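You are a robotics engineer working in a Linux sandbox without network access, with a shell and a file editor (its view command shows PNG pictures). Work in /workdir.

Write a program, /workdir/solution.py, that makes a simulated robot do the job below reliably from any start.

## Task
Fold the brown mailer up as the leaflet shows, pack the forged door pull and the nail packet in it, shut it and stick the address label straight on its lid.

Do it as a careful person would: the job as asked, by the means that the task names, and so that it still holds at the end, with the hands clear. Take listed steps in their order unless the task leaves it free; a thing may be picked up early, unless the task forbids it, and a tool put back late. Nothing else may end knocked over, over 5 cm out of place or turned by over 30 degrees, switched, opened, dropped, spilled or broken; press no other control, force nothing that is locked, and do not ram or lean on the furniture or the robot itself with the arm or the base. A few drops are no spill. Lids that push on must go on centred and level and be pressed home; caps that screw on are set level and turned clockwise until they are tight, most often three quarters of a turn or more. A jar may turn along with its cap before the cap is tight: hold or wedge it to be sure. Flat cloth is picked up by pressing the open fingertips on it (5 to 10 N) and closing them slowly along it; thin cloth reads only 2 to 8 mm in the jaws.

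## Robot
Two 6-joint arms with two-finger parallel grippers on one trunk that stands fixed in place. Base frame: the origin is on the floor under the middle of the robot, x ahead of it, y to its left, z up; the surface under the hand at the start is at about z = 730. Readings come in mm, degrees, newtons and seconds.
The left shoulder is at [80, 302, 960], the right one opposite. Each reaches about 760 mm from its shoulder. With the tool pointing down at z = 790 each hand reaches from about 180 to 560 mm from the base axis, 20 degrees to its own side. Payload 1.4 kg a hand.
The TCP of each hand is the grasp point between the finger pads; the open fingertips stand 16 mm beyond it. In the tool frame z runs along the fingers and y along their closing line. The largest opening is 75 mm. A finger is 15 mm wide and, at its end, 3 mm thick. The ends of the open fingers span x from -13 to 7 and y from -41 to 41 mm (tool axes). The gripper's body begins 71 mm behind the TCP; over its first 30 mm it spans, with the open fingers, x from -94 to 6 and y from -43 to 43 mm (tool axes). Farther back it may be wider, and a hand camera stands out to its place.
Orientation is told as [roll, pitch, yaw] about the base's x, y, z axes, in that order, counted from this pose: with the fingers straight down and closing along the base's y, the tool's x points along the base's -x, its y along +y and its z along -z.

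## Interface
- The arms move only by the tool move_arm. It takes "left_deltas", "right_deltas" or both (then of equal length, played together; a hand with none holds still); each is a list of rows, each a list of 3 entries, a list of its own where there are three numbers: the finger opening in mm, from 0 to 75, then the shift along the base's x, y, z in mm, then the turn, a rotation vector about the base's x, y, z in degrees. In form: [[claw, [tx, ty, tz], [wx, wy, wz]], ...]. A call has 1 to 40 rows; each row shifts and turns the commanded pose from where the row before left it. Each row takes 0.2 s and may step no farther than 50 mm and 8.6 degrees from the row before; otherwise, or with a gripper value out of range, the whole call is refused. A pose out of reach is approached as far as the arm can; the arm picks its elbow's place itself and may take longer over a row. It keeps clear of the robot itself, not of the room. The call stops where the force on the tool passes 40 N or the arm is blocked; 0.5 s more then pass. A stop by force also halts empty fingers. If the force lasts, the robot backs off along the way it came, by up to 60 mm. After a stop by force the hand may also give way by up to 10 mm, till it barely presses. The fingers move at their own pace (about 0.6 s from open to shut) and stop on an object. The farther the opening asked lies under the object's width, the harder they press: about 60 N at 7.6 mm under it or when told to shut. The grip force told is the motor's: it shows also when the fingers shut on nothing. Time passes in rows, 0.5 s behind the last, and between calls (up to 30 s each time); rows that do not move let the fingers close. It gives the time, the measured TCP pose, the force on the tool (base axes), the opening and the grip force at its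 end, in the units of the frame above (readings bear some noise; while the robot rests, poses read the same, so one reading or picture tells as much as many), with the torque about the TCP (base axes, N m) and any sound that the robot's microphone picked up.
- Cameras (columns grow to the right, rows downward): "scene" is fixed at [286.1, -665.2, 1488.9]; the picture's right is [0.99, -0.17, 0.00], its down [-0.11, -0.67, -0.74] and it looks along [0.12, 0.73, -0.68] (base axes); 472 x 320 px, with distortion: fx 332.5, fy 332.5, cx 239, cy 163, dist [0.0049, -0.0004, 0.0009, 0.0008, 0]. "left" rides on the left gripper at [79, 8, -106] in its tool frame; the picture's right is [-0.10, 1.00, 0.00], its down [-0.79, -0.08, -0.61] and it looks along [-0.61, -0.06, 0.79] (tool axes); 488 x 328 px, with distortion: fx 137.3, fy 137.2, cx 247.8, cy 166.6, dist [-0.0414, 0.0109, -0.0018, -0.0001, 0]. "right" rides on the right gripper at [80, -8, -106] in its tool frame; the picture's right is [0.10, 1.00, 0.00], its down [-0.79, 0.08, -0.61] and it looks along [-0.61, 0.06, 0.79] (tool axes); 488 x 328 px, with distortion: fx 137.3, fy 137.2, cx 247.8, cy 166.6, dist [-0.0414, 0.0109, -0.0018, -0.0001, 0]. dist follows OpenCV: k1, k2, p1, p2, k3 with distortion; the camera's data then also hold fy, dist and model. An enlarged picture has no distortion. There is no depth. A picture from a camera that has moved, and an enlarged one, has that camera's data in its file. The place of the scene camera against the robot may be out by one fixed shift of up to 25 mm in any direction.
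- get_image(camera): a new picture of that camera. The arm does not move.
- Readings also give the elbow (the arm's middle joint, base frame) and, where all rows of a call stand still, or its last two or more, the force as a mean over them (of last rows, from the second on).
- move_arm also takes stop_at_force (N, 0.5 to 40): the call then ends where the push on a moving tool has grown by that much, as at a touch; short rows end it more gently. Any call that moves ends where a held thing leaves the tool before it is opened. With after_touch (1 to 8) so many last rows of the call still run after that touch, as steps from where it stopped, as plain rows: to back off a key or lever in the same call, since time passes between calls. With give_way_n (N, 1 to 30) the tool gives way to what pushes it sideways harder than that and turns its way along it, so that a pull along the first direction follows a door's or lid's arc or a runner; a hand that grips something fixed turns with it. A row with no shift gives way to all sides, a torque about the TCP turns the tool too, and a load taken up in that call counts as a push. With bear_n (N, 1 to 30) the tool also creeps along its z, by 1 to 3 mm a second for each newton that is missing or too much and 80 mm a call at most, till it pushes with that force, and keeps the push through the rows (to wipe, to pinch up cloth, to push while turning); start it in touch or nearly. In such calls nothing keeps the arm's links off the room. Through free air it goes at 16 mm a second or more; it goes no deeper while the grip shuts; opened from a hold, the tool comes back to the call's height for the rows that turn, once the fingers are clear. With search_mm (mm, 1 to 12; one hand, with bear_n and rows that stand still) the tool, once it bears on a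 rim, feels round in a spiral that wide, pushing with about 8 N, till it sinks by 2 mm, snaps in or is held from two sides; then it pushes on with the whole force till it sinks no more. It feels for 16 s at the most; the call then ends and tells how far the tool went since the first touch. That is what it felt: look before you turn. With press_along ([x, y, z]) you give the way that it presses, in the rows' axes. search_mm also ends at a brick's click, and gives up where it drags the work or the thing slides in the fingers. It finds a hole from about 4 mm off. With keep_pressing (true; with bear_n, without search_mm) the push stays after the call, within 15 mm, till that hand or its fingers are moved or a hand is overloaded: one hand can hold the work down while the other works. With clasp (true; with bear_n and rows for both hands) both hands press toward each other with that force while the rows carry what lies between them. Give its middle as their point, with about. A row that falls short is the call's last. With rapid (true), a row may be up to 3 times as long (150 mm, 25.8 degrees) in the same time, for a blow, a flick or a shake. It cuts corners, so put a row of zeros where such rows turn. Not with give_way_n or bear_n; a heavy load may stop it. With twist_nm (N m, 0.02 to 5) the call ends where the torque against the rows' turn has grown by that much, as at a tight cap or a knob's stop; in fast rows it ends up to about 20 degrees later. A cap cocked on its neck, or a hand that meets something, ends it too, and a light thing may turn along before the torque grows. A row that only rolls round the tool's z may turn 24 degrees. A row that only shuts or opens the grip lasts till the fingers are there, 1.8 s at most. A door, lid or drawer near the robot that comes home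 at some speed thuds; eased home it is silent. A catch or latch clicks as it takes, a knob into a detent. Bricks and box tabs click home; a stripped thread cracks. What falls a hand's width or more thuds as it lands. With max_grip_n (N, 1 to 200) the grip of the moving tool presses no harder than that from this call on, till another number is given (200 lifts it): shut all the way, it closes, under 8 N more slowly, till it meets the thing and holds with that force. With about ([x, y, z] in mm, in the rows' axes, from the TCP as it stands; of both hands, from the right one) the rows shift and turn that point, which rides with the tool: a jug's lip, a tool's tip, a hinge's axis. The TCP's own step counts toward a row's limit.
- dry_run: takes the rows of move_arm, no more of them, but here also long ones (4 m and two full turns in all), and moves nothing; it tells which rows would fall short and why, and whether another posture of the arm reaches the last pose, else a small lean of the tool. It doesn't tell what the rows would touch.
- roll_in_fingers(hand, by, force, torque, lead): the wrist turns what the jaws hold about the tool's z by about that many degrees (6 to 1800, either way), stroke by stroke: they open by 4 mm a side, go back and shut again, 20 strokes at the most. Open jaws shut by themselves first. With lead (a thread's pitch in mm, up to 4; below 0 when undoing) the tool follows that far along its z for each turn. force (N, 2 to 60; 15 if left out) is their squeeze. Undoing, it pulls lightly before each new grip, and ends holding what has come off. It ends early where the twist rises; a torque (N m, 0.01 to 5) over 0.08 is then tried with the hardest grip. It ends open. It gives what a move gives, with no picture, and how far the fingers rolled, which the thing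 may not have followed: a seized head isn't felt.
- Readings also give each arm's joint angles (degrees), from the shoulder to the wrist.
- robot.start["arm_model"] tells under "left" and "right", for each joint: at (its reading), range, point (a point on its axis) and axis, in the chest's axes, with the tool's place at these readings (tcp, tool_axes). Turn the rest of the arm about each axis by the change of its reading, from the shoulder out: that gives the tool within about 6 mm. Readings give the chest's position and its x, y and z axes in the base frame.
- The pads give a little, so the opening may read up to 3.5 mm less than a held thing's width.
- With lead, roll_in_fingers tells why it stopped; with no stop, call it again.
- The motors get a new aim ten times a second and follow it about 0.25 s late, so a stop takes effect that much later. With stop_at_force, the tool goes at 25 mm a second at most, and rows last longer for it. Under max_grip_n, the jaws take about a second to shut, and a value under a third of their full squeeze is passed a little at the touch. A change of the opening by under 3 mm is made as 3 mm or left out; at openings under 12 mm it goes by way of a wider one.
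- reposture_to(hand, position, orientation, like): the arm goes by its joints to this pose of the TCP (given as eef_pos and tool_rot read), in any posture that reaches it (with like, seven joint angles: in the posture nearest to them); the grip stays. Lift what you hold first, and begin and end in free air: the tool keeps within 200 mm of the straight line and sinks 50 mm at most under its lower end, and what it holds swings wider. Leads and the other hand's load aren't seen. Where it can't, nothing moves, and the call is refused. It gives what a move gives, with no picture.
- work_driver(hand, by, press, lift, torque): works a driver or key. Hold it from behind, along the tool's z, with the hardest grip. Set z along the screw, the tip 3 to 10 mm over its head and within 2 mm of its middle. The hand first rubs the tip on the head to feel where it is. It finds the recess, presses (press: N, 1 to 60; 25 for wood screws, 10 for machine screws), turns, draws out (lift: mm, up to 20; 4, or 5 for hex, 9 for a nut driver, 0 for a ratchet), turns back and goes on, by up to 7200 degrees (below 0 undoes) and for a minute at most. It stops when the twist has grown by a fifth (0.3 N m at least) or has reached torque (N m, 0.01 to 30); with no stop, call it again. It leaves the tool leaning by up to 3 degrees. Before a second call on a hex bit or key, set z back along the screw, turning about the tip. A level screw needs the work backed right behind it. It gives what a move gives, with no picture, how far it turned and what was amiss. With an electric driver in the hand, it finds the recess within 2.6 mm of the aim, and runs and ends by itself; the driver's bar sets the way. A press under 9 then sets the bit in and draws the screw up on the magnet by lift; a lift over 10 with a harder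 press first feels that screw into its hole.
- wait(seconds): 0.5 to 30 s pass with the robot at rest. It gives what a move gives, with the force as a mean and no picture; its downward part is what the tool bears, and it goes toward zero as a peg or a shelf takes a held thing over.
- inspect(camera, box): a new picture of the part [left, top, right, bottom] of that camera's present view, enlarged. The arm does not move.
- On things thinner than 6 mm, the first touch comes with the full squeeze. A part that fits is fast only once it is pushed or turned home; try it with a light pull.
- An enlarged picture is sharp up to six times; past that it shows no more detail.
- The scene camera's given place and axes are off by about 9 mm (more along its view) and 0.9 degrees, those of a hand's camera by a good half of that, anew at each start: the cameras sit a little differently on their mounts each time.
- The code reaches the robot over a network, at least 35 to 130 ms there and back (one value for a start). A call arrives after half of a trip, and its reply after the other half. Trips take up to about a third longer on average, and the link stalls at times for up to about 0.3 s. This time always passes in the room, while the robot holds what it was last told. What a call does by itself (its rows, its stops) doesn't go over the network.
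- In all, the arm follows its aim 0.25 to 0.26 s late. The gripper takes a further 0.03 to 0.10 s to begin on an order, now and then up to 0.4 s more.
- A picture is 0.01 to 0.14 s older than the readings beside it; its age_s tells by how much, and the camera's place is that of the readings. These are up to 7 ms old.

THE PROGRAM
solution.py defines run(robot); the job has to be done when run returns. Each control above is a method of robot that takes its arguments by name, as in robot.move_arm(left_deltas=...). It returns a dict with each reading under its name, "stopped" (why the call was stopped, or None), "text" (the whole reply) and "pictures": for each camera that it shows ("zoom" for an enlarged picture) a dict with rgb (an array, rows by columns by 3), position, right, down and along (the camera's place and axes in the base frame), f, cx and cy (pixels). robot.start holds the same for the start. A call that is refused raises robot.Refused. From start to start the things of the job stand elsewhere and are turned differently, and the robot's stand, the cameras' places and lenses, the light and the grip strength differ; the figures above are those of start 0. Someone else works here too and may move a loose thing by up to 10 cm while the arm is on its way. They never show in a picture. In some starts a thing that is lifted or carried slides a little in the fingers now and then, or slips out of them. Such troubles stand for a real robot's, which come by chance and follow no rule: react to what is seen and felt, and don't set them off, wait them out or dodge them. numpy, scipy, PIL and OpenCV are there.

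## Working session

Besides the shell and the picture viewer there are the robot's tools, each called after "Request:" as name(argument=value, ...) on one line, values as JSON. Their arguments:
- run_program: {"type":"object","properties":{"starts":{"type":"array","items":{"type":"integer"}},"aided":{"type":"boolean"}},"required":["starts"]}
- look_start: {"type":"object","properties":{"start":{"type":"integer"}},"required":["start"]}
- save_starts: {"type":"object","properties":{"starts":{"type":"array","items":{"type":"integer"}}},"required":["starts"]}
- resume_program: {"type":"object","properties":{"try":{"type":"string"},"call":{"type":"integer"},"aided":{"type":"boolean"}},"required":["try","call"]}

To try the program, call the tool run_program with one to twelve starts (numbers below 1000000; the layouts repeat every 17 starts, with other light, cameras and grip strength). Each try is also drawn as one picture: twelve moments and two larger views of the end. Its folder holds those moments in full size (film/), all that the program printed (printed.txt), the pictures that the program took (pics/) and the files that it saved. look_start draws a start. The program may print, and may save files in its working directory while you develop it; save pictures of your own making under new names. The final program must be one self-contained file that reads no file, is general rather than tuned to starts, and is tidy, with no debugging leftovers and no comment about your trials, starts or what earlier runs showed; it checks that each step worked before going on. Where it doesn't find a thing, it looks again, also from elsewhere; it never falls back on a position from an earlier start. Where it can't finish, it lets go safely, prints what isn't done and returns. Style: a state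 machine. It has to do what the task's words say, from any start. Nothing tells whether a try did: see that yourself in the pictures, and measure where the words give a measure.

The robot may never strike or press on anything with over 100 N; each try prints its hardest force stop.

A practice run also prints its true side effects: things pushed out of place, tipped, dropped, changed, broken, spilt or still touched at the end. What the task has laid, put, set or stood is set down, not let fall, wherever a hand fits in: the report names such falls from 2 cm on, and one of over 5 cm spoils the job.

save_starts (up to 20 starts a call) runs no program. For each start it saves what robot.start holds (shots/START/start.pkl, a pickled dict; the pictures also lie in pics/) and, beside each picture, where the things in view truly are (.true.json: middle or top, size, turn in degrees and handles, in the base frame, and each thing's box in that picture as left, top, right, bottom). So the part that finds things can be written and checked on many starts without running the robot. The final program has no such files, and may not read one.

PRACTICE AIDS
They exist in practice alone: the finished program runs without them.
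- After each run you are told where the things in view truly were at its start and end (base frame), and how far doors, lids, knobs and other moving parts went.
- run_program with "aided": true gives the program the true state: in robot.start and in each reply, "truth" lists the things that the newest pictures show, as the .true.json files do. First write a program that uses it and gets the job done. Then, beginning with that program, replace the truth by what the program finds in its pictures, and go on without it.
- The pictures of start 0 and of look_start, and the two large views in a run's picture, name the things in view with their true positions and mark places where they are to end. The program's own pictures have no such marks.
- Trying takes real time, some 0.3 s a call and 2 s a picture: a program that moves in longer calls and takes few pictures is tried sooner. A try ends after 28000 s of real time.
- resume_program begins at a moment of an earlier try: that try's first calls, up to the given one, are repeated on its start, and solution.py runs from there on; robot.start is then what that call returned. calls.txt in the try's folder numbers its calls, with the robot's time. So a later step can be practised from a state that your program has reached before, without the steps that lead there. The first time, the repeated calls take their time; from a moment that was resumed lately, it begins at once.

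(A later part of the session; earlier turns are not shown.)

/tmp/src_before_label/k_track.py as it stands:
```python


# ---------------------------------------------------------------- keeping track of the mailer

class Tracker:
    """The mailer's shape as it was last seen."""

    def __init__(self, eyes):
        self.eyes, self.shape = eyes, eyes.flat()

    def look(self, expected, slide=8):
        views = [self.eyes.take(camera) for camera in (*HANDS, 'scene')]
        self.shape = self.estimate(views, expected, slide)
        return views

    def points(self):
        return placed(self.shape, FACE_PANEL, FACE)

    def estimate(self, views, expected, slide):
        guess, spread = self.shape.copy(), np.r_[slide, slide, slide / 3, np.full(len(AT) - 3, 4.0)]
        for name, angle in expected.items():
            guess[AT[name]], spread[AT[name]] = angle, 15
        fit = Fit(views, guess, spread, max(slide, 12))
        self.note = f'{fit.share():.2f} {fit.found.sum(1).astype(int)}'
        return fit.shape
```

```bash
cd /workdir && cat src/x_hands.py && cat dev/h.py
```

```text
# ---------------------------------------------------------------- what all steps share

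# Where a hand looks from at first: x, y (toward its own side), height, lean ahead and aside, and camera side.
SURVEY = [(330, 170, 290, -20, 0, 180), (400, 330, 290, -15, 0, 100), (360, 300, 160, -35, 45, -135),
          (360, 240, 130, -10, 30, -90), (380, 60, 160, -20, 50, -120), (280, -40, 240, -40, 20, -165),
          (420, -40, 130, -50, -20, -165), (380, 80, 130, -5, -15, 120), (440, 20, 160, -15, 50, 30),
          (260, 100, 160, 25, 55, 135), (330, 480, 220, -10, 0, 120)]
REST = (340, 520, 230, -10, 15, 120)
# Small panels far from the middle, by which the flat blank is dragged.
DRAG_POINTS = np.r_[both((110, 80), (110, -80), (170, 0), (98, 168), (30, 232), (50, -80)), [(0, -78)]]
# For each thing to pack: its y in the box and how far off it may lie along x and y, the fingertips' height on it,
# its width in the jaws and how much wider they open, whether it is round there, and the tilt that keeps the hand
# off the lid.
Packing = namedtuple('Packing', 'y slack height width spare round dodge')
PACKING = {'packet': Packing(19, (30, 8), 4, 35.7, 24, False, -14), 'pull': Packing(-22, (6, 9), 6, 9.3, 44, True, 0)}


def aloft(hand, x, y, z, ahead, aside, cam):
    return Place(ZERO, 0).goal((x, SIDE[hand] * y, z), (ahead, SIDE[hand] * aside), SIDE[hand] * cam, 75)


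class Worker:
    """Looks, lets go, and moves the mailer and the loose things about. `mirror` tells the side that is worked on."""

    def __init__(self, robot):
        self.rig = Rig(robot)
        self.eyes = Eyes(self.rig)
        self.bench = self.tracker = None
        self.mirror, self.packed, self.unsure = 1, [], False
        self.posts = {hand: (None, ZERO) for hand in HANDS}

    def hinge(self, name):
        return name.replace('*', '+' if self.mirror > 0 else '-')

    def angle(self, name):
        return self.tracker.shape[AT[self.hinge(name)]]

    def lid_lean(self):
        return self.angle('back') + self.angle('lid') - 90

    def place(self):
        return Place(self.tracker.shape, self.tracker.shape[2], self.mirror)

    def sided(self, angles):
        return {self.hinge(name): angle for name, angle in dict(angles).items()}

    def look(self, expected=(), slide=4, clear=False):
        """Sees how the mailer stands. `expected` names the hinges that have moved, with their likely angles."""
        self.tracker.look(self.sided(expected), slide, clear)
        self.map_obstacles()
        return self.place()

    def map_obstacles(self, without=None):
        self.rig.obstacles = cKDTree(np.r_[self.bench.points(without), self.tracker.points()])

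    def watch(self, expected=(), slide=4):
        """Takes both hands back to where they see the whole mailer, and looks."""
        self.tracker.shape = self.tracker.guess(self.sided(expected))
        self.map_obstacles()
        points = self.tracker.points()
        middle = (points.min(0) + points.max(0)) / 2
        far = 215 + 0.55 * norm(points - middle).max()
        for hand in sorted(HANDS, key=lambda h: SIDE[h] * self.rig.tip(h)[1]):
            goal, target = self.posts[hand]
            if goal is not self.rig.goal[hand] or norm(target - middle) > 25:
                self.face(hand, middle, far, 115 * SIDE[hand])
                self.posts[hand] = self.rig.goal[hand], middle
        if self.unsure:
            expected, slide, self.unsure = {name: self.angle(name) for name in self.tracker.in_play}, 10, False
        return self.look(expected, slide, clear=True)

    def face(self, hand, *sight):
        """Takes an idle hand to where it sees a point."""
        try:
            self.rig.travel(hand, self.eyes.vantage(hand, *sight))
        except Trouble:
            self.retire(OTHER[hand])
            self.rig.travel(hand, self.eyes.vantage(hand, *sight))

    def let_go(self):
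        """Opens the hands that carry nothing a little, and draws those that are near something back the way they point."""
        rig = self.rig
        for hand in sorted([h for h in HANDS if not len(rig.cargo[h])], key=lambda h: rig.goal[h].push.any()):
            p, R = rig.pose(hand)
            here = Goal(p, R, min(75, rig.width(hand) + 18 * (rig.width(hand) > 1)), ZERO, ZERO)
            with suppress(Trouble):
                rig.go(hand, here, here, max_grip_n=200)
            gaps = rig.gaps(hand, rig.joints(hand)[None], here.claw)[0]
            with suppress(Trouble):
                if gaps[1:4].min() < 0:
                    rig.go(hand, here.shifted(-45 * R[:, 2] + 15 * UP), speed=12)
                elif gaps[-1] < 20:
                    rig.go(hand, here.shifted(vec(0, 30 * SIDE[hand], 15)), speed=12)

    def station(self, stage, *mirrors):
        """Brings the mailer to a place that suits a stage; gives the hand that works and the other."""
        for attempt in range(12):
            self.watch(slide=10 if attempt else 4)
            shape = self.tracker.shape
            options = [(mirror, *self.bench.stations(stage, mirror, shape)) for mirror in mirrors]
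            self.mirror, places, merit, blocked = max(options, key=lambda option: option[2].max())
            mirrors = [self.mirror]
            best = merit.argmax()
            if merit[0] > merit[best] - 2 - 0.3 * attempt or len(between(shape[:3], places[best])) < 3 + attempt // 4:
                best = 0
            legs, in_way = self.bench.way(shape, places[best]) if best else ([places[:1]], [])
            in_way += [name for name in blocked if blocked[name][best]]
            if in_way:
                swept = carried(np.concatenate(legs), rim_of(shape)).reshape(-1, 3)
                self.transfer(in_way[0], lambda: self.bench.parking(in_way[0], swept))
            elif best:
                path = legs[0] if norm((legs[0][-1] - legs[0][0]) / (12, 12, 3)) > 1 else legs[1]
                (self.carry if self.angle('front') > 45 else self.drag)(path)
            else:
                return hands_of(stage, self.mirror)
        raise Trouble('the mailer does not get to its place')

    def drag(self, path):
        """Slides the flat blank along as much of a path as two fingertips can take it."""
        rig = self.rig
        points = carried(path, np.c_[DRAG_POINTS, np.full(len(DRAG_POINTS), TABLE + 2)])
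        things, axes, leeway, balls = cKDTree(self.bench.points()), {}, {}, {}
        for hand, arm in rig.arms.items():
            axes[hand] = Rz(azimuth(arm.shoulder - points)) @ Place(ZERO, 0).goal(ZERO, lean=(4, 0)).R
            leeway[hand], balls[hand] = posture(arm, points - axes[hand] @ vec(1, 0, 16), axes[hand], 0)
            leeway[hand] = np.min([leeway[hand] - 5, clearance(things, balls[hand], RADII) - 6,
                                   points[..., 0] - self.bench.edge - 5], 0)
        spread = norm(DRAG_POINTS[:, None] - DRAG_POINTS)
        worst = np.minimum.accumulate(np.minimum(np.minimum(leeway['left'][:, :, None], leeway['right'][:, None]),
                                                 apart(balls['left'][:, :, None], balls['right'][:, None]) - 14))
        count = (worst > 0).sum(0) * (spread > 150)
        pair = np.unravel_index((count + worst[-1].clip(0, 10) / 20 + spread.clip(0, 270) / 300).argmax(), count.shape)
        if count[pair] < 2:
            raise Trouble('no hold on the blank')
        ways = {h: [Goal(p, R, 0, vec(1, 0, 16), ZERO) for p, R in zip(points[:count[pair], k], axes[h][:, k])]
                for h, k in zip(HANDS, pair)}
        self.approach({h: way[0].shifted(50 * UP) for h, way in ways.items()})
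        rig.press({h: way[0] for h, way in ways.items()}, 17)
        rig.move({h: [b._replace(push=10 * unit(b.p - a.p) + rig.goal[h].push) for a, b in zip(way, way[1:])]
                  for h, way in ways.items()}, speed=10)
        rig.move({h: [way[-1].shifted(z * UP) for z in (6, 50)] for h, way in ways.items()})
        self.tracker.shape[:3] = path[0] + 0.88 * (path[count[pair] - 1] - path[0])

    def carry(self, path):
        """Takes the box by its front wall along as much of a path as one hand can."""
        rig, things = self.rig, cKDTree(self.bench.points())
        z, claw = (28, 34) if self.packed else (14, 44)
        grips = [dict(x=x, lean=lean, cam=cam, wall=self.angle('front'))
                 for x in (0, -30, 30) for lean in (10, -10, 25, -25) for cam in (0, 180)]
        origin, choices = Place(ZERO, 0), []
        for hand, arm in rig.arms.items():
            low, high = ([posture(arm, *poses_at(path, [clamp(origin, height, **grip) for grip in grips]))
                          for height in (z, 85)])
            leeway = np.minimum(low[0], clearance(things, low[1], RADII) - 8)
            worst = np.minimum(np.minimum.accumulate(leeway), np.minimum(high[0], high[0][0]))
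            choices += [(k + min(worst[k, g], 12) / 13 - g / 300, hand, grips[g], k) for k, g in np.argwhere(worst > 2)]
        _, hand, grip, last = max(choices, key=lambda choice: choice[0], default=(0, None, None, 0))
        if not last:
            raise Trouble('no hold on the box')
        places = [Place(place, place[2]) for place in path[:last + 1]]
        self.retire(OTHER[hand])
        self.take_wall(hand, places[0], z, claw, **grip)
        rig.go(hand, *[clamp(P, z, **grip).shifted(3 * UP) for P in places], clamp(places[-1], z, **grip),
               speed=15, spin=5)
        self.tracker.shape[:3] = path[last]
        self.leave_wall(hand, places[-1], z, claw, **grip)

    def approach(self, goals):
        """Takes one idle hand or both to their goals. The other hand makes room if need be."""
        def room(hand):
            end = self.rig.arms[hand].reading(goals[hand])
            return self.rig.gaps(hand, end[None], goals[hand].claw)[0, -1]

        for hand in sorted(goals, key=room, reverse=True):
            if room(hand) < 0 and self.rig.goal[OTHER[hand]] is not goals.get(OTHER[hand]):
                self.retire(OTHER[hand])
            self.rig.travel(hand, goals[hand])

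    def retire(self, hand):
        self.rig.travel(hand, aloft(hand, *REST))

    def take_wall(self, hand, P, z, claw, **grip):
        self.approach({hand: clamp(P, 85, claw, **grip)})
        self.rig.go(hand, clamp(P, 62, claw, **grip))
        self.rig.go(hand, clamp(P, z, claw, **grip), speed=12)
        if not 1 < self.rig.grip(hand, 0) < 6:
            raise Trouble('the front wall is not in the jaws')

    def leave_wall(self, hand, P, z, claw, **grip):
        self.rig.go(hand, clamp(P, z, **grip), speed=5)
        self.rig.grip(hand, claw - 4)
        self.rig.go(hand, clamp(P, 85, claw - 4, **grip))

    def views_of(self, hand, target, far, sides, points=None, high=68):
        """Pictures of a point from these azimuths, counted toward the hand's own side, with the mailer masked."""
        views = []
        for side in sides:
            self.face(hand, target, far, side * SIDE[hand], high)
            views.append(self.glance(hand, points))
        return views

    def glance(self, hand, points=None):
        view, mailer = self.eyes.take(hand, points), self.tracker.points()
        view.hide(np.r_[[ZERO], mailer[mailer[:, 2] > TABLE + 8]])
        return view

    def in_box(self, place):
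        return self.angle('outer*') > 45 and (abs(self.place().local(place.origin)[:2]) < (85, 54)).all()

    def seek_in_box(self, hand, name):
        P = self.place()
        front, floor = SIDE[hand] * (P.yaw - 90), P.world(grid((-95, 95), (-65, 65), [0]))
        views = self.views_of(hand, P.origin, 240, (front - 30, front + 30), floor, 80)
        xs, ys = (at + span(105, 1.5) for at in P.xy)
        inside = (abs(P.local(plane(xs, ys, 0))[..., :2]) < (62, 42)).all(-1)
        place, score = find(views, 'boxed ' + name, xs, ys, np.arange(0, 180, 2.5), CARD, inside)
        log('boxed', name, P.local(place.origin), wrap(2 * (place.yaw - P.yaw)) / 2, round(score, 2), Place(SPY.truth['brown mailer']['centre'], SPY.truth['brown mailer']['yaw']).local(SPY.truth[{'pull': 'forged door pull', 'packet': 'nail packet'}[name]]['centre']))
        return place if score > THINGS[name].least else None

    def spot(self, name):
        """Finds a loose thing from close by: where it was last seen, in the box, or where a look all round shows it."""
        for where in ('near', 'box', 'all round', 'near'):
            last, place = self.bench.places[name], None
            hand = 'left' if last.xy[1] > -20 else 'right'
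            if where == 'all round':
                place = seek([view for h in HANDS for y in (100, 350) for view in self.views_of(
                    h, vec(440, SIDE[h] * y, TABLE), 320, (160, 100))], name, *WHOLE_BENCH)
            elif self.in_box(last) or where == 'box' and self.angle('outer*') > 45:
                place = self.seek_in_box(hand, name)
            elif where == 'near':
                place = seek(self.views_of(hand, last.origin + 15 * UP, 200, (150, 100)), name, last.xy, (150, 150))
            if place:
                self.bench.places[name] = place
                self.map_obstacles()
                if where != 'all round':
                    return hand, place
        raise Trouble(f'the {name} is not found')

    def grasp(self, hand, name, start, target):
        """The best way to take a thing at one place and set it down at another, as a function for the goals at
        each; or None. Only outside the box may the hand tilt across the thing."""
        packing, boxed = PACKING[name], (self.in_box(start), self.in_box(target))

        def ends(flip, cam, lean, tilt):
            def at(place, tilt, height):
                height += packing.width / 2 * sin(abs(tilt))
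                return lambda z, claw=0: place.goal((0, 0, height + z), (lean, tilt), cam, claw)

            side = -1 if flip else 1
            return (at(Place(start.xy, start.yaw + flip), tilt + packing.dodge * boxed[0] * side * facing, packing.height + CARD * boxed[0]),
                    at(target, tilt * packing.round + packing.dodge * boxed[1], packing.height + CARD * boxed[1]))

        facing = np.sign(cos(start.yaw - self.place().yaw))
        options = grid((0, 180), (0, 180), span(40, 10), [0] if any(boxed) else span(36 if packing.round else 12, 12))
        goals = [end(z) for option in options for end in ends(*option) for z in (0, 72)]
        leeway, balls = posture(self.rig.arms[hand], *poses_at(ZERO[None], goals), packing.width + 22)
        body, radii = balls[..., 10:, :], RADII[10:]
        room = np.min([leeway, clearance(self.rig.obstacles, body, radii) + 2, (body[..., 2] - radii).min(-1) - TABLE - 30],
                      0).reshape(-1, 4).min(1)
        best = (room.clip(None, 12) - abs(options[:, 2:]).sum(1) / 10).argmax()
        log('grasp', options[best], room[best])
        return ends(*options[best]) if room[best] > 0 else None

    def transfer(self, name, where):
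        """Picks a loose thing up and sets it down at the place that `where` gives. If no grip serves both places,
        it is only brought nearer. Gives the hand that did it."""
        rig, width = self.rig, PACKING[name].width
        hand, found = self.spot(name)
        self.retire(OTHER[hand])
        self.map_obstacles(without=name)
        target = where()
        ends = self.grasp(hand, name, found, target)
        if not ends:
            target = self.bench.parking(name, self.tracker.points())
            ends = self.grasp(hand, name, found, target)
        if not ends:
            raise Trouble(f'the {name} is out of reach')
        pick, lay = ends
        claw = width + (20 if self.in_box(found) else PACKING[name].spare)
        rig.travel(hand, pick(72, 75))
        again = seek([self.glance(hand)], name, found.xy, (110, 110))
        if again and norm(again.xy - found.xy) > 12 and not self.in_box(found):
            self.bench.places[name] = again
            raise Trouble(f'the {name} has been moved')
        rig.go(hand, pick(58, claw), pick(32, claw), speed=15)
        rig.go(hand, pick(0, claw), speed=10)
        if abs(rig.grip(hand, 0) - width) > 4:
            raise Trouble(f'the {name} is not in the jaws')
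        rig.cargo[hand] = (outline_of(name, found)[::4] - pick(0).tcp()) @ pick(0).R
        try:
            rig.go(hand, pick(72), speed=15)
            rig.travel(hand, lay(72))
            rig.go(hand, lay(10), speed=10)
            self.set_down(hand, name, lay)
        except Trouble:
            self.bench.places[name] = Place(rig.tip(hand), found.yaw)
            if abs(rig.width(hand) - width) < 4:
                rig.go(hand, rig.goal[hand]._replace(p=rig.tip(hand) * [1, 1, 0] + pick(72).p * UP), speed=12)
                rig.travel(hand, pick(72))
                rig.go(hand, pick(10), speed=10)
                self.set_down(hand, name, pick)
            rig.cargo[hand] = NOTHING
            raise
        return hand

    def set_down(self, hand, name, goal):
        rig, width = self.rig, PACKING[name].width
        rig.go(hand, goal(-1.5), speed=3)
        if abs(rig.width(hand) - width) > 4:
            raise Trouble(f'the {name} has slipped out of the jaws')
        rig.cargo[hand] = NOTHING
        self.bench.places[name] = Place(goal(0).p, azimuth(np.cross(goal(0).R[:, 1], UP)))
        rig.grip(hand, width + 13)
        rig.go(hand, goal(75, width + 13), speed=15)


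# ================= dev harness (not part of the final program) =================
import pickle, traceback, os, time
HOOK = True; RIG = []; JOBS = []
np.set_printoptions(precision=1, suppress=True, linewidth=200)
class Pk(pickle.Pickler):
    def persistent_id(s, o):
        if isinstance(o, Spy): return '@'
        if isinstance(o, type) and globals().get(o.__name__) is o: return o.__name__
class Unpk(pickle.Unpickler):
    spy = None
    def persistent_load(s, k): return s.spy if k == '@' else globals()[k]
def short(name): return name.replace('brown mailer ', '')
class Spy:
    def __init__(s, robot):
        s.r = robot; s.start = robot.start; s.Refused = robot.Refused; s.n = 0; s.truth = {}; s.log = []; s.looks = []; s.moves = []; s.truth0 = None; s.last = robot.start; s.tag = ''; s.note(robot.start); s.out = open('trace.txt', 'w')
    def note(s, r):
        for t in r.get('truth', []): s.truth[short(t['name'])] = t
        if s.tag in ('', 'survey'): s.truth0 = s.truth.get('brown mailer')
    def __getattr__(s, name):
        f = getattr(s.r, name)
        def call(**k):
            s.n += 1; cmd = dict(RIG[0].command) if RIG else None; r = f(**k)
            if name == 'move_arm': s.moves.append(dict(n=s.n, cmd=cmd, k=k, tag=s.tag, r={a: b for a, b in r.items() if a not in ('pictures', 'truth', 'text')}))
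            if r.get('pictures'):
                s.note(r); s.log.append(dict(n=s.n, tag=s.tag, cam=k.get('camera'), pic=list(r['pictures'].values())[0], truth=r.get('truth'), all=dict(s.truth), state={a: b for a, b in s.last.items() if a not in ('pictures', 'truth', 'text', 'arm_model')}))
            elif 't' in r:
                s.last = r; fr = [f for f in traceback.extract_stack() if f.filename == traceback.extract_stack()[-1].filename and JOB0 < f.lineno < JOB1]
                print(s.n, f"{r['t']:.0f}s", name, '/'.join(f'{f.name}:{f.lineno - JOB0}' for f in fr[-2:]), *[f"{h[0]}F{np.round(r[h + '_wrist_force']).astype(int)} g{r[h + '_gripper_width']}" for h in HANDS], r.get('heard', ''), r['stopped'] or '', file=s.out, flush=True)
                if SNAP and any(f.name == SNAP[0] and SNAP[1] <= f.lineno - JOB0 <= SNAP[2] for f in fr): snap()
            return r
        return call
def log(*a): print(*a, file=SPY.out, flush=True)
def snap():
    job = JOBS[0]; P = job.place(); old = {k: t.get('now') for k, t in SPY.truth.items()}
    for c in SNAP[3:]: job.eyes.take(c, P.world(grid((-150, 150), (-70, 100), (0, 120))))
    t = SPY.truth['brown mailer']; log(f'#{SPY.n}', np.array(t['centre'][:2]), t['yaw'], *[f'{k}:{t["now"]:.0f}' for k, t in SPY.truth.items() if t.get('now') is not None and abs(t['now'] - (old.get(k) or 0)) > 1.5], 'tips', *[P.local(job.rig.tip(h)).round().astype(int) for h in HANDS])
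def peek(job, tag, at):
    job.eyes.take('scene', at + grid((-70, 70), (-70, 70), (-20, 40))); t = SPY.truth['address label']; b = SPY.truth['brown mailer']; B = Place(b['centre'], b['yaw'])
    log(f'#{SPY.n}', tag, t['centre'], t['yaw'], 'box', B.local(t['centre']), round(wrap(t['yaw'] - b['yaw'])), 'tilt', t['tilt'], np.array(t['foot_top_z']) - 730)
TRUE = {'front': 'front wall', 'back': 'back wall', 'lid': 'lid', 'tuck': 'tuck flap'}
for mark, sd in (('+', 'right'), ('-', 'left')): TRUE.update({k + mark: f'{sd} {v}' for k, v in {'front ear': 'front ear', 'back ear': 'back ear', 'wing': 'lid wing', 'outer': 'outer wall', 'top': 'wall top', 'inner': 'inner wall'}.items()})
def true_shape(T, gauge):
    A, B = gauge; t = T['brown mailer']
    return np.r_[B.world(A.local(t['centre']))[:2], wrap(t['yaw'] + B.yaw - A.yaw), [T.get(TRUE[n], {}).get('now', 0) for n in NAMES[1:]]]
def brief(shape): return f'({shape[0]:.0f},{shape[1]:.0f},{shape[2]:.0f}) ' + ' '.join(f"{''.join(w[0] for w in n.split())}{n[-1] if n[-1] in '+-' else n[1]}{shape[AT[n]]:.0f}" for n in NAMES[1:] if abs(shape[AT[n]]) > 2.5)
REAL = Tracker.estimate
def estimate(self, views, guess, moved, slide, clear):
    if not hasattr(self, 'gauge'): t = SPY.truth0; self.gauge = Place(t['centre'], t['yaw']), Place(self.eyes.flat(), self.eyes.flat()[2])
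    true = true_shape(SPY.truth, self.gauge); fr = [f for f in traceback.extract_stack() if JOB0 < f.lineno < JOB1 and f.filename == traceback.extract_stack()[-1].filename]
    fit = REAL(self, views, guess, moved, slide, clear); miss = np.r_[(fit.shape - true)[:2], wrap(fit.shape - true)[2:]]
    SPY.looks.append(dict(n=SPY.n, where='/'.join(f'{f.name}:{f.lineno - JOB0}' for f in fr[1:-1]), before=self.shape.copy(), guess=guess.copy(), expected=moved, locked=set(self.locked), slide=slide, true=true.copy(), got=fit.shape.copy(), share=fit.share(), tilt=SPY.truth['brown mailer']['tilt'], unknowns=self.eyes.unknowns, wood=self.eyes.wood, loads=[v.load for v in views]))
    miss[[AT[n] for n in self.locked]] = 0; bad = abs(miss) > np.r_[7, 7, 3, np.full(len(miss) - 3, 18)]
    log(f'#{SPY.n}', fr[-2].name, brief(true), f'ERR {miss[:3]} {fit.share():.2f}', *[f'{n}:{miss[AT[n]]:.0f}' for n in NAMES[1:] if abs(miss[AT[n]]) > 6 and n not in self.locked], 'BAD' * int(bad.any()))
    if TRUTH: fit.shape = np.where(bad | (TRUTH == 1), true, fit.shape); fit.found = fit.expected
    return fit
if HOOK: Tracker.estimate = estimate
def save(job, state):
    with open(f'ck_{SPY.n}.pkl', 'wb') as f: Pk(f).dump(dict(job=job, state=state, n=SPY.n, truth=SPY.truth, start={k: v for k, v in SPY.start.items() if k != 'truth'}))
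    log(f'== {state} @{SPY.n} cpu {time.process_time() - T0:.0f}')
def load(path, spy=None):
    with open(path, 'rb') as f: u = Unpk(f); u.spy = spy; return u.load()
def run(robot):
    global SPY, T0
    SPY = spy = Spy(robot); T0 = time.process_time(); w0 = time.time(); state = None
    try:
        global RESUME
        if RES:
            pos = lambda s: np.r_[s['left_eef_pos'], s['right_eef_pos']]
            RESUME = min([(r.split(':')[0], int(r.split(':')[1])) for r in RES.split()], key=lambda r: norm(pos(load(f'/workdir/runs/{r[0]}/ck_{r[1]}.pkl', spy)['job'].rig.state) - pos(robot.start)) + abs(load(f'/workdir/runs/{r[0]}/ck_{r[1]}.pkl', spy)['job'].rig.state['t'] - robot.start['t']) / 20); print('resumes', RESUME)
        if RESUME:
            ck = load(f'/workdir/runs/{RESUME[0]}/ck_{RESUME[1]}.pkl', spy); job, state = ck['job'], ck['state']
            spy.n, spy.truth, spy.start = ck['n'], ck['truth'], ck['start']; spy.tag = state; spy.truth0 = ck['truth']['brown mailer']; spy.last = job.rig.state
            if not hasattr(job.eyes, 'lenses'): job.eyes.lenses = {}; [job.eyes.take(c) for c in (*HANDS, 'scene')]
            if not hasattr(job.tracker, 'locked') and job.tracker: job.tracker.locked = set()
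            if not hasattr(job, 'unsure'): job.unsure = False
            if not hasattr(job.eyes, 'cameras'): job.eyes.cameras = CAMERAS
            state = GOTO or state
            for f in os.listdir(f'/workdir/runs/{RESUME[0]}'):
                if f.startswith('ck_') and int(f[3:-4]) <= spy.n: open(f, 'wb').write(open(f'/workdir/runs/{RESUME[0]}/{f}', 'rb').read())
        else:
            job = Job(spy); state = job.FIRST
        RIG.append(job.rig); JOBS.append(job)
        while state and state not in (STOP, 'done') and job.attempt < TRIES:
            save(job, state); spy.tag = state; state = job.step(state)
        save(job, state)
    except Exception as e:
        t = ''.join(traceback.format_exception(e)[-3:]) if not isinstance(e, Trouble) else f'TROUBLE #{spy.n} {state}: {e} {[(f.name, f.lineno - JOB0) for f in traceback.extract_tb(e.__traceback__) if JOB0 < f.lineno < JOB1]}'
        print(t); log(t)
    finally:
        print(f'{state} @{spy.n} cpu {time.process_time() - T0:.0f} wall {time.time() - w0:.0f}'); pickle.dump(spy.log, open('log.pkl', 'wb')); pickle.dump(spy.moves, open('moves.pkl', 'wb')); pickle.dump(spy.looks, open('looks.pkl', 'wb'))
```

```bash
cd /workdir; cat dev/oor.py; cat src/k_track.py; ls runs | tail -20
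```

```text
import sys,glob; ARGS=sys.argv[1:]; sys.argv=sys.argv[:1]
exec(open('/workdir/dev/env.py').read())
def segs(arm,q):
    p,R,A,P=arm.forward(q); return np.concatenate([np.linspace(P[1],P[2],12),np.linspace(P[2],P[3],12)])
for run in ARGS:
    try: M=pickle.load(open(f'/workdir/runs/{run}/moves.pkl','rb')); job=load(f'/workdir/runs/{run}/ck_{checkpoints(run)[1]}.pkl')['job']
    except Exception: continue
    rig=job.rig; seen=None; oks=[]
    for i,m in enumerate(M):
        rig.state=m['r']; Q={h:rig.joints(h) for h in HANDS}; B={h:rig.arms[h].cover(Q[h],rig.width(h)) for h in HANDS}
        d=norm(B['left'][:,None]-B['right'])-RADII[:,None]-RADII; keys=[k for k in m['r'] if 'out of reach' in k]
        tr={h:np.max([B[h][:,0]-165,abs(B[h][:,1])-400,B[h][:,2]-960],0)-RADII for h in HANDS}
        if not keys: oks.append((d.min(),min(t.min() for t in tr.values())))
        for key in keys:
            h=key.split()[0]; o=OTHER[h]; why='arm' if 'other arm' in m['r'][key] else 'body' if 'body' in m['r'][key] else m['r'][key]
            if seen is not None and abs(Q[h]-seen).max()<1: continue
            seen=Q[h]; s=f"{run} {m['n']} {m['tag']} {h} {why} {m['r'][key].split(';')[-1][10:]}"
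            if why=='arm':
                f={k:norm(B[k][:,None]-segs(rig.arms[OTHER[k]],Q[OTHER[k]]))-RADII[:,None] for k in HANDS}
                print(s,'balls',round(d.min()),np.unravel_index(d.argmin(),d.shape),*[f'{k} ball-link {f[k].min():.0f} {np.unravel_index(f[k].argmin(),f[k].shape)}' for k in HANDS])
            else: print(s,'trunk',round(tr[h].min()),tr[h].argmin(),B[h][tr[h].argmin()])
    print(run,'least ok',np.min(oks,0),end=' | ')


# ---------------------------------------------------------------- keeping track of the mailer

# For each kind of hinge: the angles that it can stand at, in steps that move its far edge by a few millimetres.
SWING = {'front': (0, 165, 6), 'back': (0, 165, 2.5), 'lid': (-40, 95, 2.5), 'tuck': (-30, 125, 7),
         'front ear': (-80, 150, 7), 'back ear': (-80, 150, 7), 'wing': (-20, 170, 7), 'outer': (0, 95, 4),
         'top': (0, 105, 6), 'inner': (0, 110, 7)}
GOOD_SHARE = 0.6


def support(views, nudges, shape):
    """How well pictures bear a shape out: the edges found, less those missed, less card that is not there."""
    total, face = 0, placed(shape, FACE_PANEL[::2], FACE[::2])
    for view, nudge in zip(views, nudges):
        pairs = match(view, shape, nudge, 4)
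        if pairs:
            total += ((pairs.merit - 0.35) * np.where(pairs.edges.backed, 0.5, 1)).sum()
        card, light, depth = (sample(image, view.pixels(face, nudge)) for image in (view.card, view.light, view.depth))
        total -= 2 * (0.4 - card)[(card < 0.4) & (light > view.gloom) & (depth > norm(face - view.position))].sum()
    return total


def sought(views, shape, moves, width):
    """The shape, shifted and turned by that one of these moves which suits the pictures best."""
    return shape + np.r_[moves[search(views, shape, moves, width).argmax()], np.zeros(len(shape) - 3)]


class Tracker:
    """The mailer's shape as it was last seen. `locked` names the hinges that can no longer move, and `in_play`
    those that the work in hand may move."""

    def __init__(self, eyes):
        self.eyes, self.shape, self.locked, self.in_play = eyes, eyes.flat(), set(), []

    def points(self):
        return placed(self.shape, FACE_PANEL, FACE)

    def guess(self, angles):
        shape = self.shape.copy()
        shape[[AT[name] for name in angles]] = list(angles.values())
        return shape

    def lock(self, angles):
        self.shape = self.guess(angles)
        self.locked.update(angles)

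    def look(self, expected, slide, clear):
        """Fits the shape to new pictures. Only with a clear view are hinges swung through all their angles.
        If little is found, the mailer is sought in a wide circle."""
        guess = self.guess(expected)
        points = placed(np.stack([self.shape, guess]), RIM_PANEL, RIM).reshape(-1, 3)
        fit = self.estimate([self.eyes.take(camera, points) for camera in self.eyes.cameras], guess, expected, slide, clear)
        if fit.share() < 0.3:
            views = [self.eyes.take(camera) for camera in self.eyes.cameras]
            guess = sought(views, guess, grid(span(140, 10), span(140, 10), span(42, 6)), 9)
            fit = max(fit, self.estimate(views, guess, expected, 10, clear), key=Fit.share)
        if fit.share() < 0.25:
            raise Trouble('the mailer is not seen')
        self.shape = fit.shape

    def estimate(self, views, guess, moved, slide, clear):
        """The best of a fit from the guess and, if that is poor, of one from a place nearby and one with more hinges free."""
        fit = self.refine(views, guess, moved, slide, clear)
        if clear and fit.share() < GOOD_SHARE:
            nearby = sought(views, guess, grid(span(36, 4), span(36, 4), span(12, 3)), 5)
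            fit = max(fit, self.refine(views, nearby, moved, 4, clear), key=Fit.share)
        if clear and fit.share() < GOOD_SHARE:
            fit = max(fit, self.refine(views, fit.shape, self.in_play, 4, clear), key=Fit.share)
        return fit

    def refine(self, views, guess, moved, slide, swing):
        spread = vec(slide, slide, slide / 3, *[0 if name in self.locked else 8 if name in moved else 2 for name in NAMES[1:]])
        fit = Fit(views, guess, spread, 5 + 1.5 * slide)
        shape = fit.shape.copy()
        for name in [name for name in NAMES[1:] if swing and name in moved and name not in self.locked]:
            angles = np.r_[shape[AT[name]], np.arange(*SWING[name.rstrip('+-')])]
            trials = shape + np.outer(angles - angles[0], np.eye(len(AT))[AT[name]])
            surprise = np.minimum(((angles - guess[AT[name]]) / 15) ** 2, 7)
            shape = trials[(vec(*[support(views, fit.nudges, trial) for trial in trials]) - surprise).argmax()]
        changed = abs(shape - fit.shape) > 0
        return Fit(views, np.where(changed, shape, guess), spread, 7, shape) if changed.any() else fit
081_start3
081_start5
081_start7
082_start10
083_start0
083_start1
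083_start11
083_start12
083_start13
083_start14
083_start15
083_start16
083_start2
083_start4
083_start6
083_start8
084_start0
085_start0
086_start0
087_start0
```

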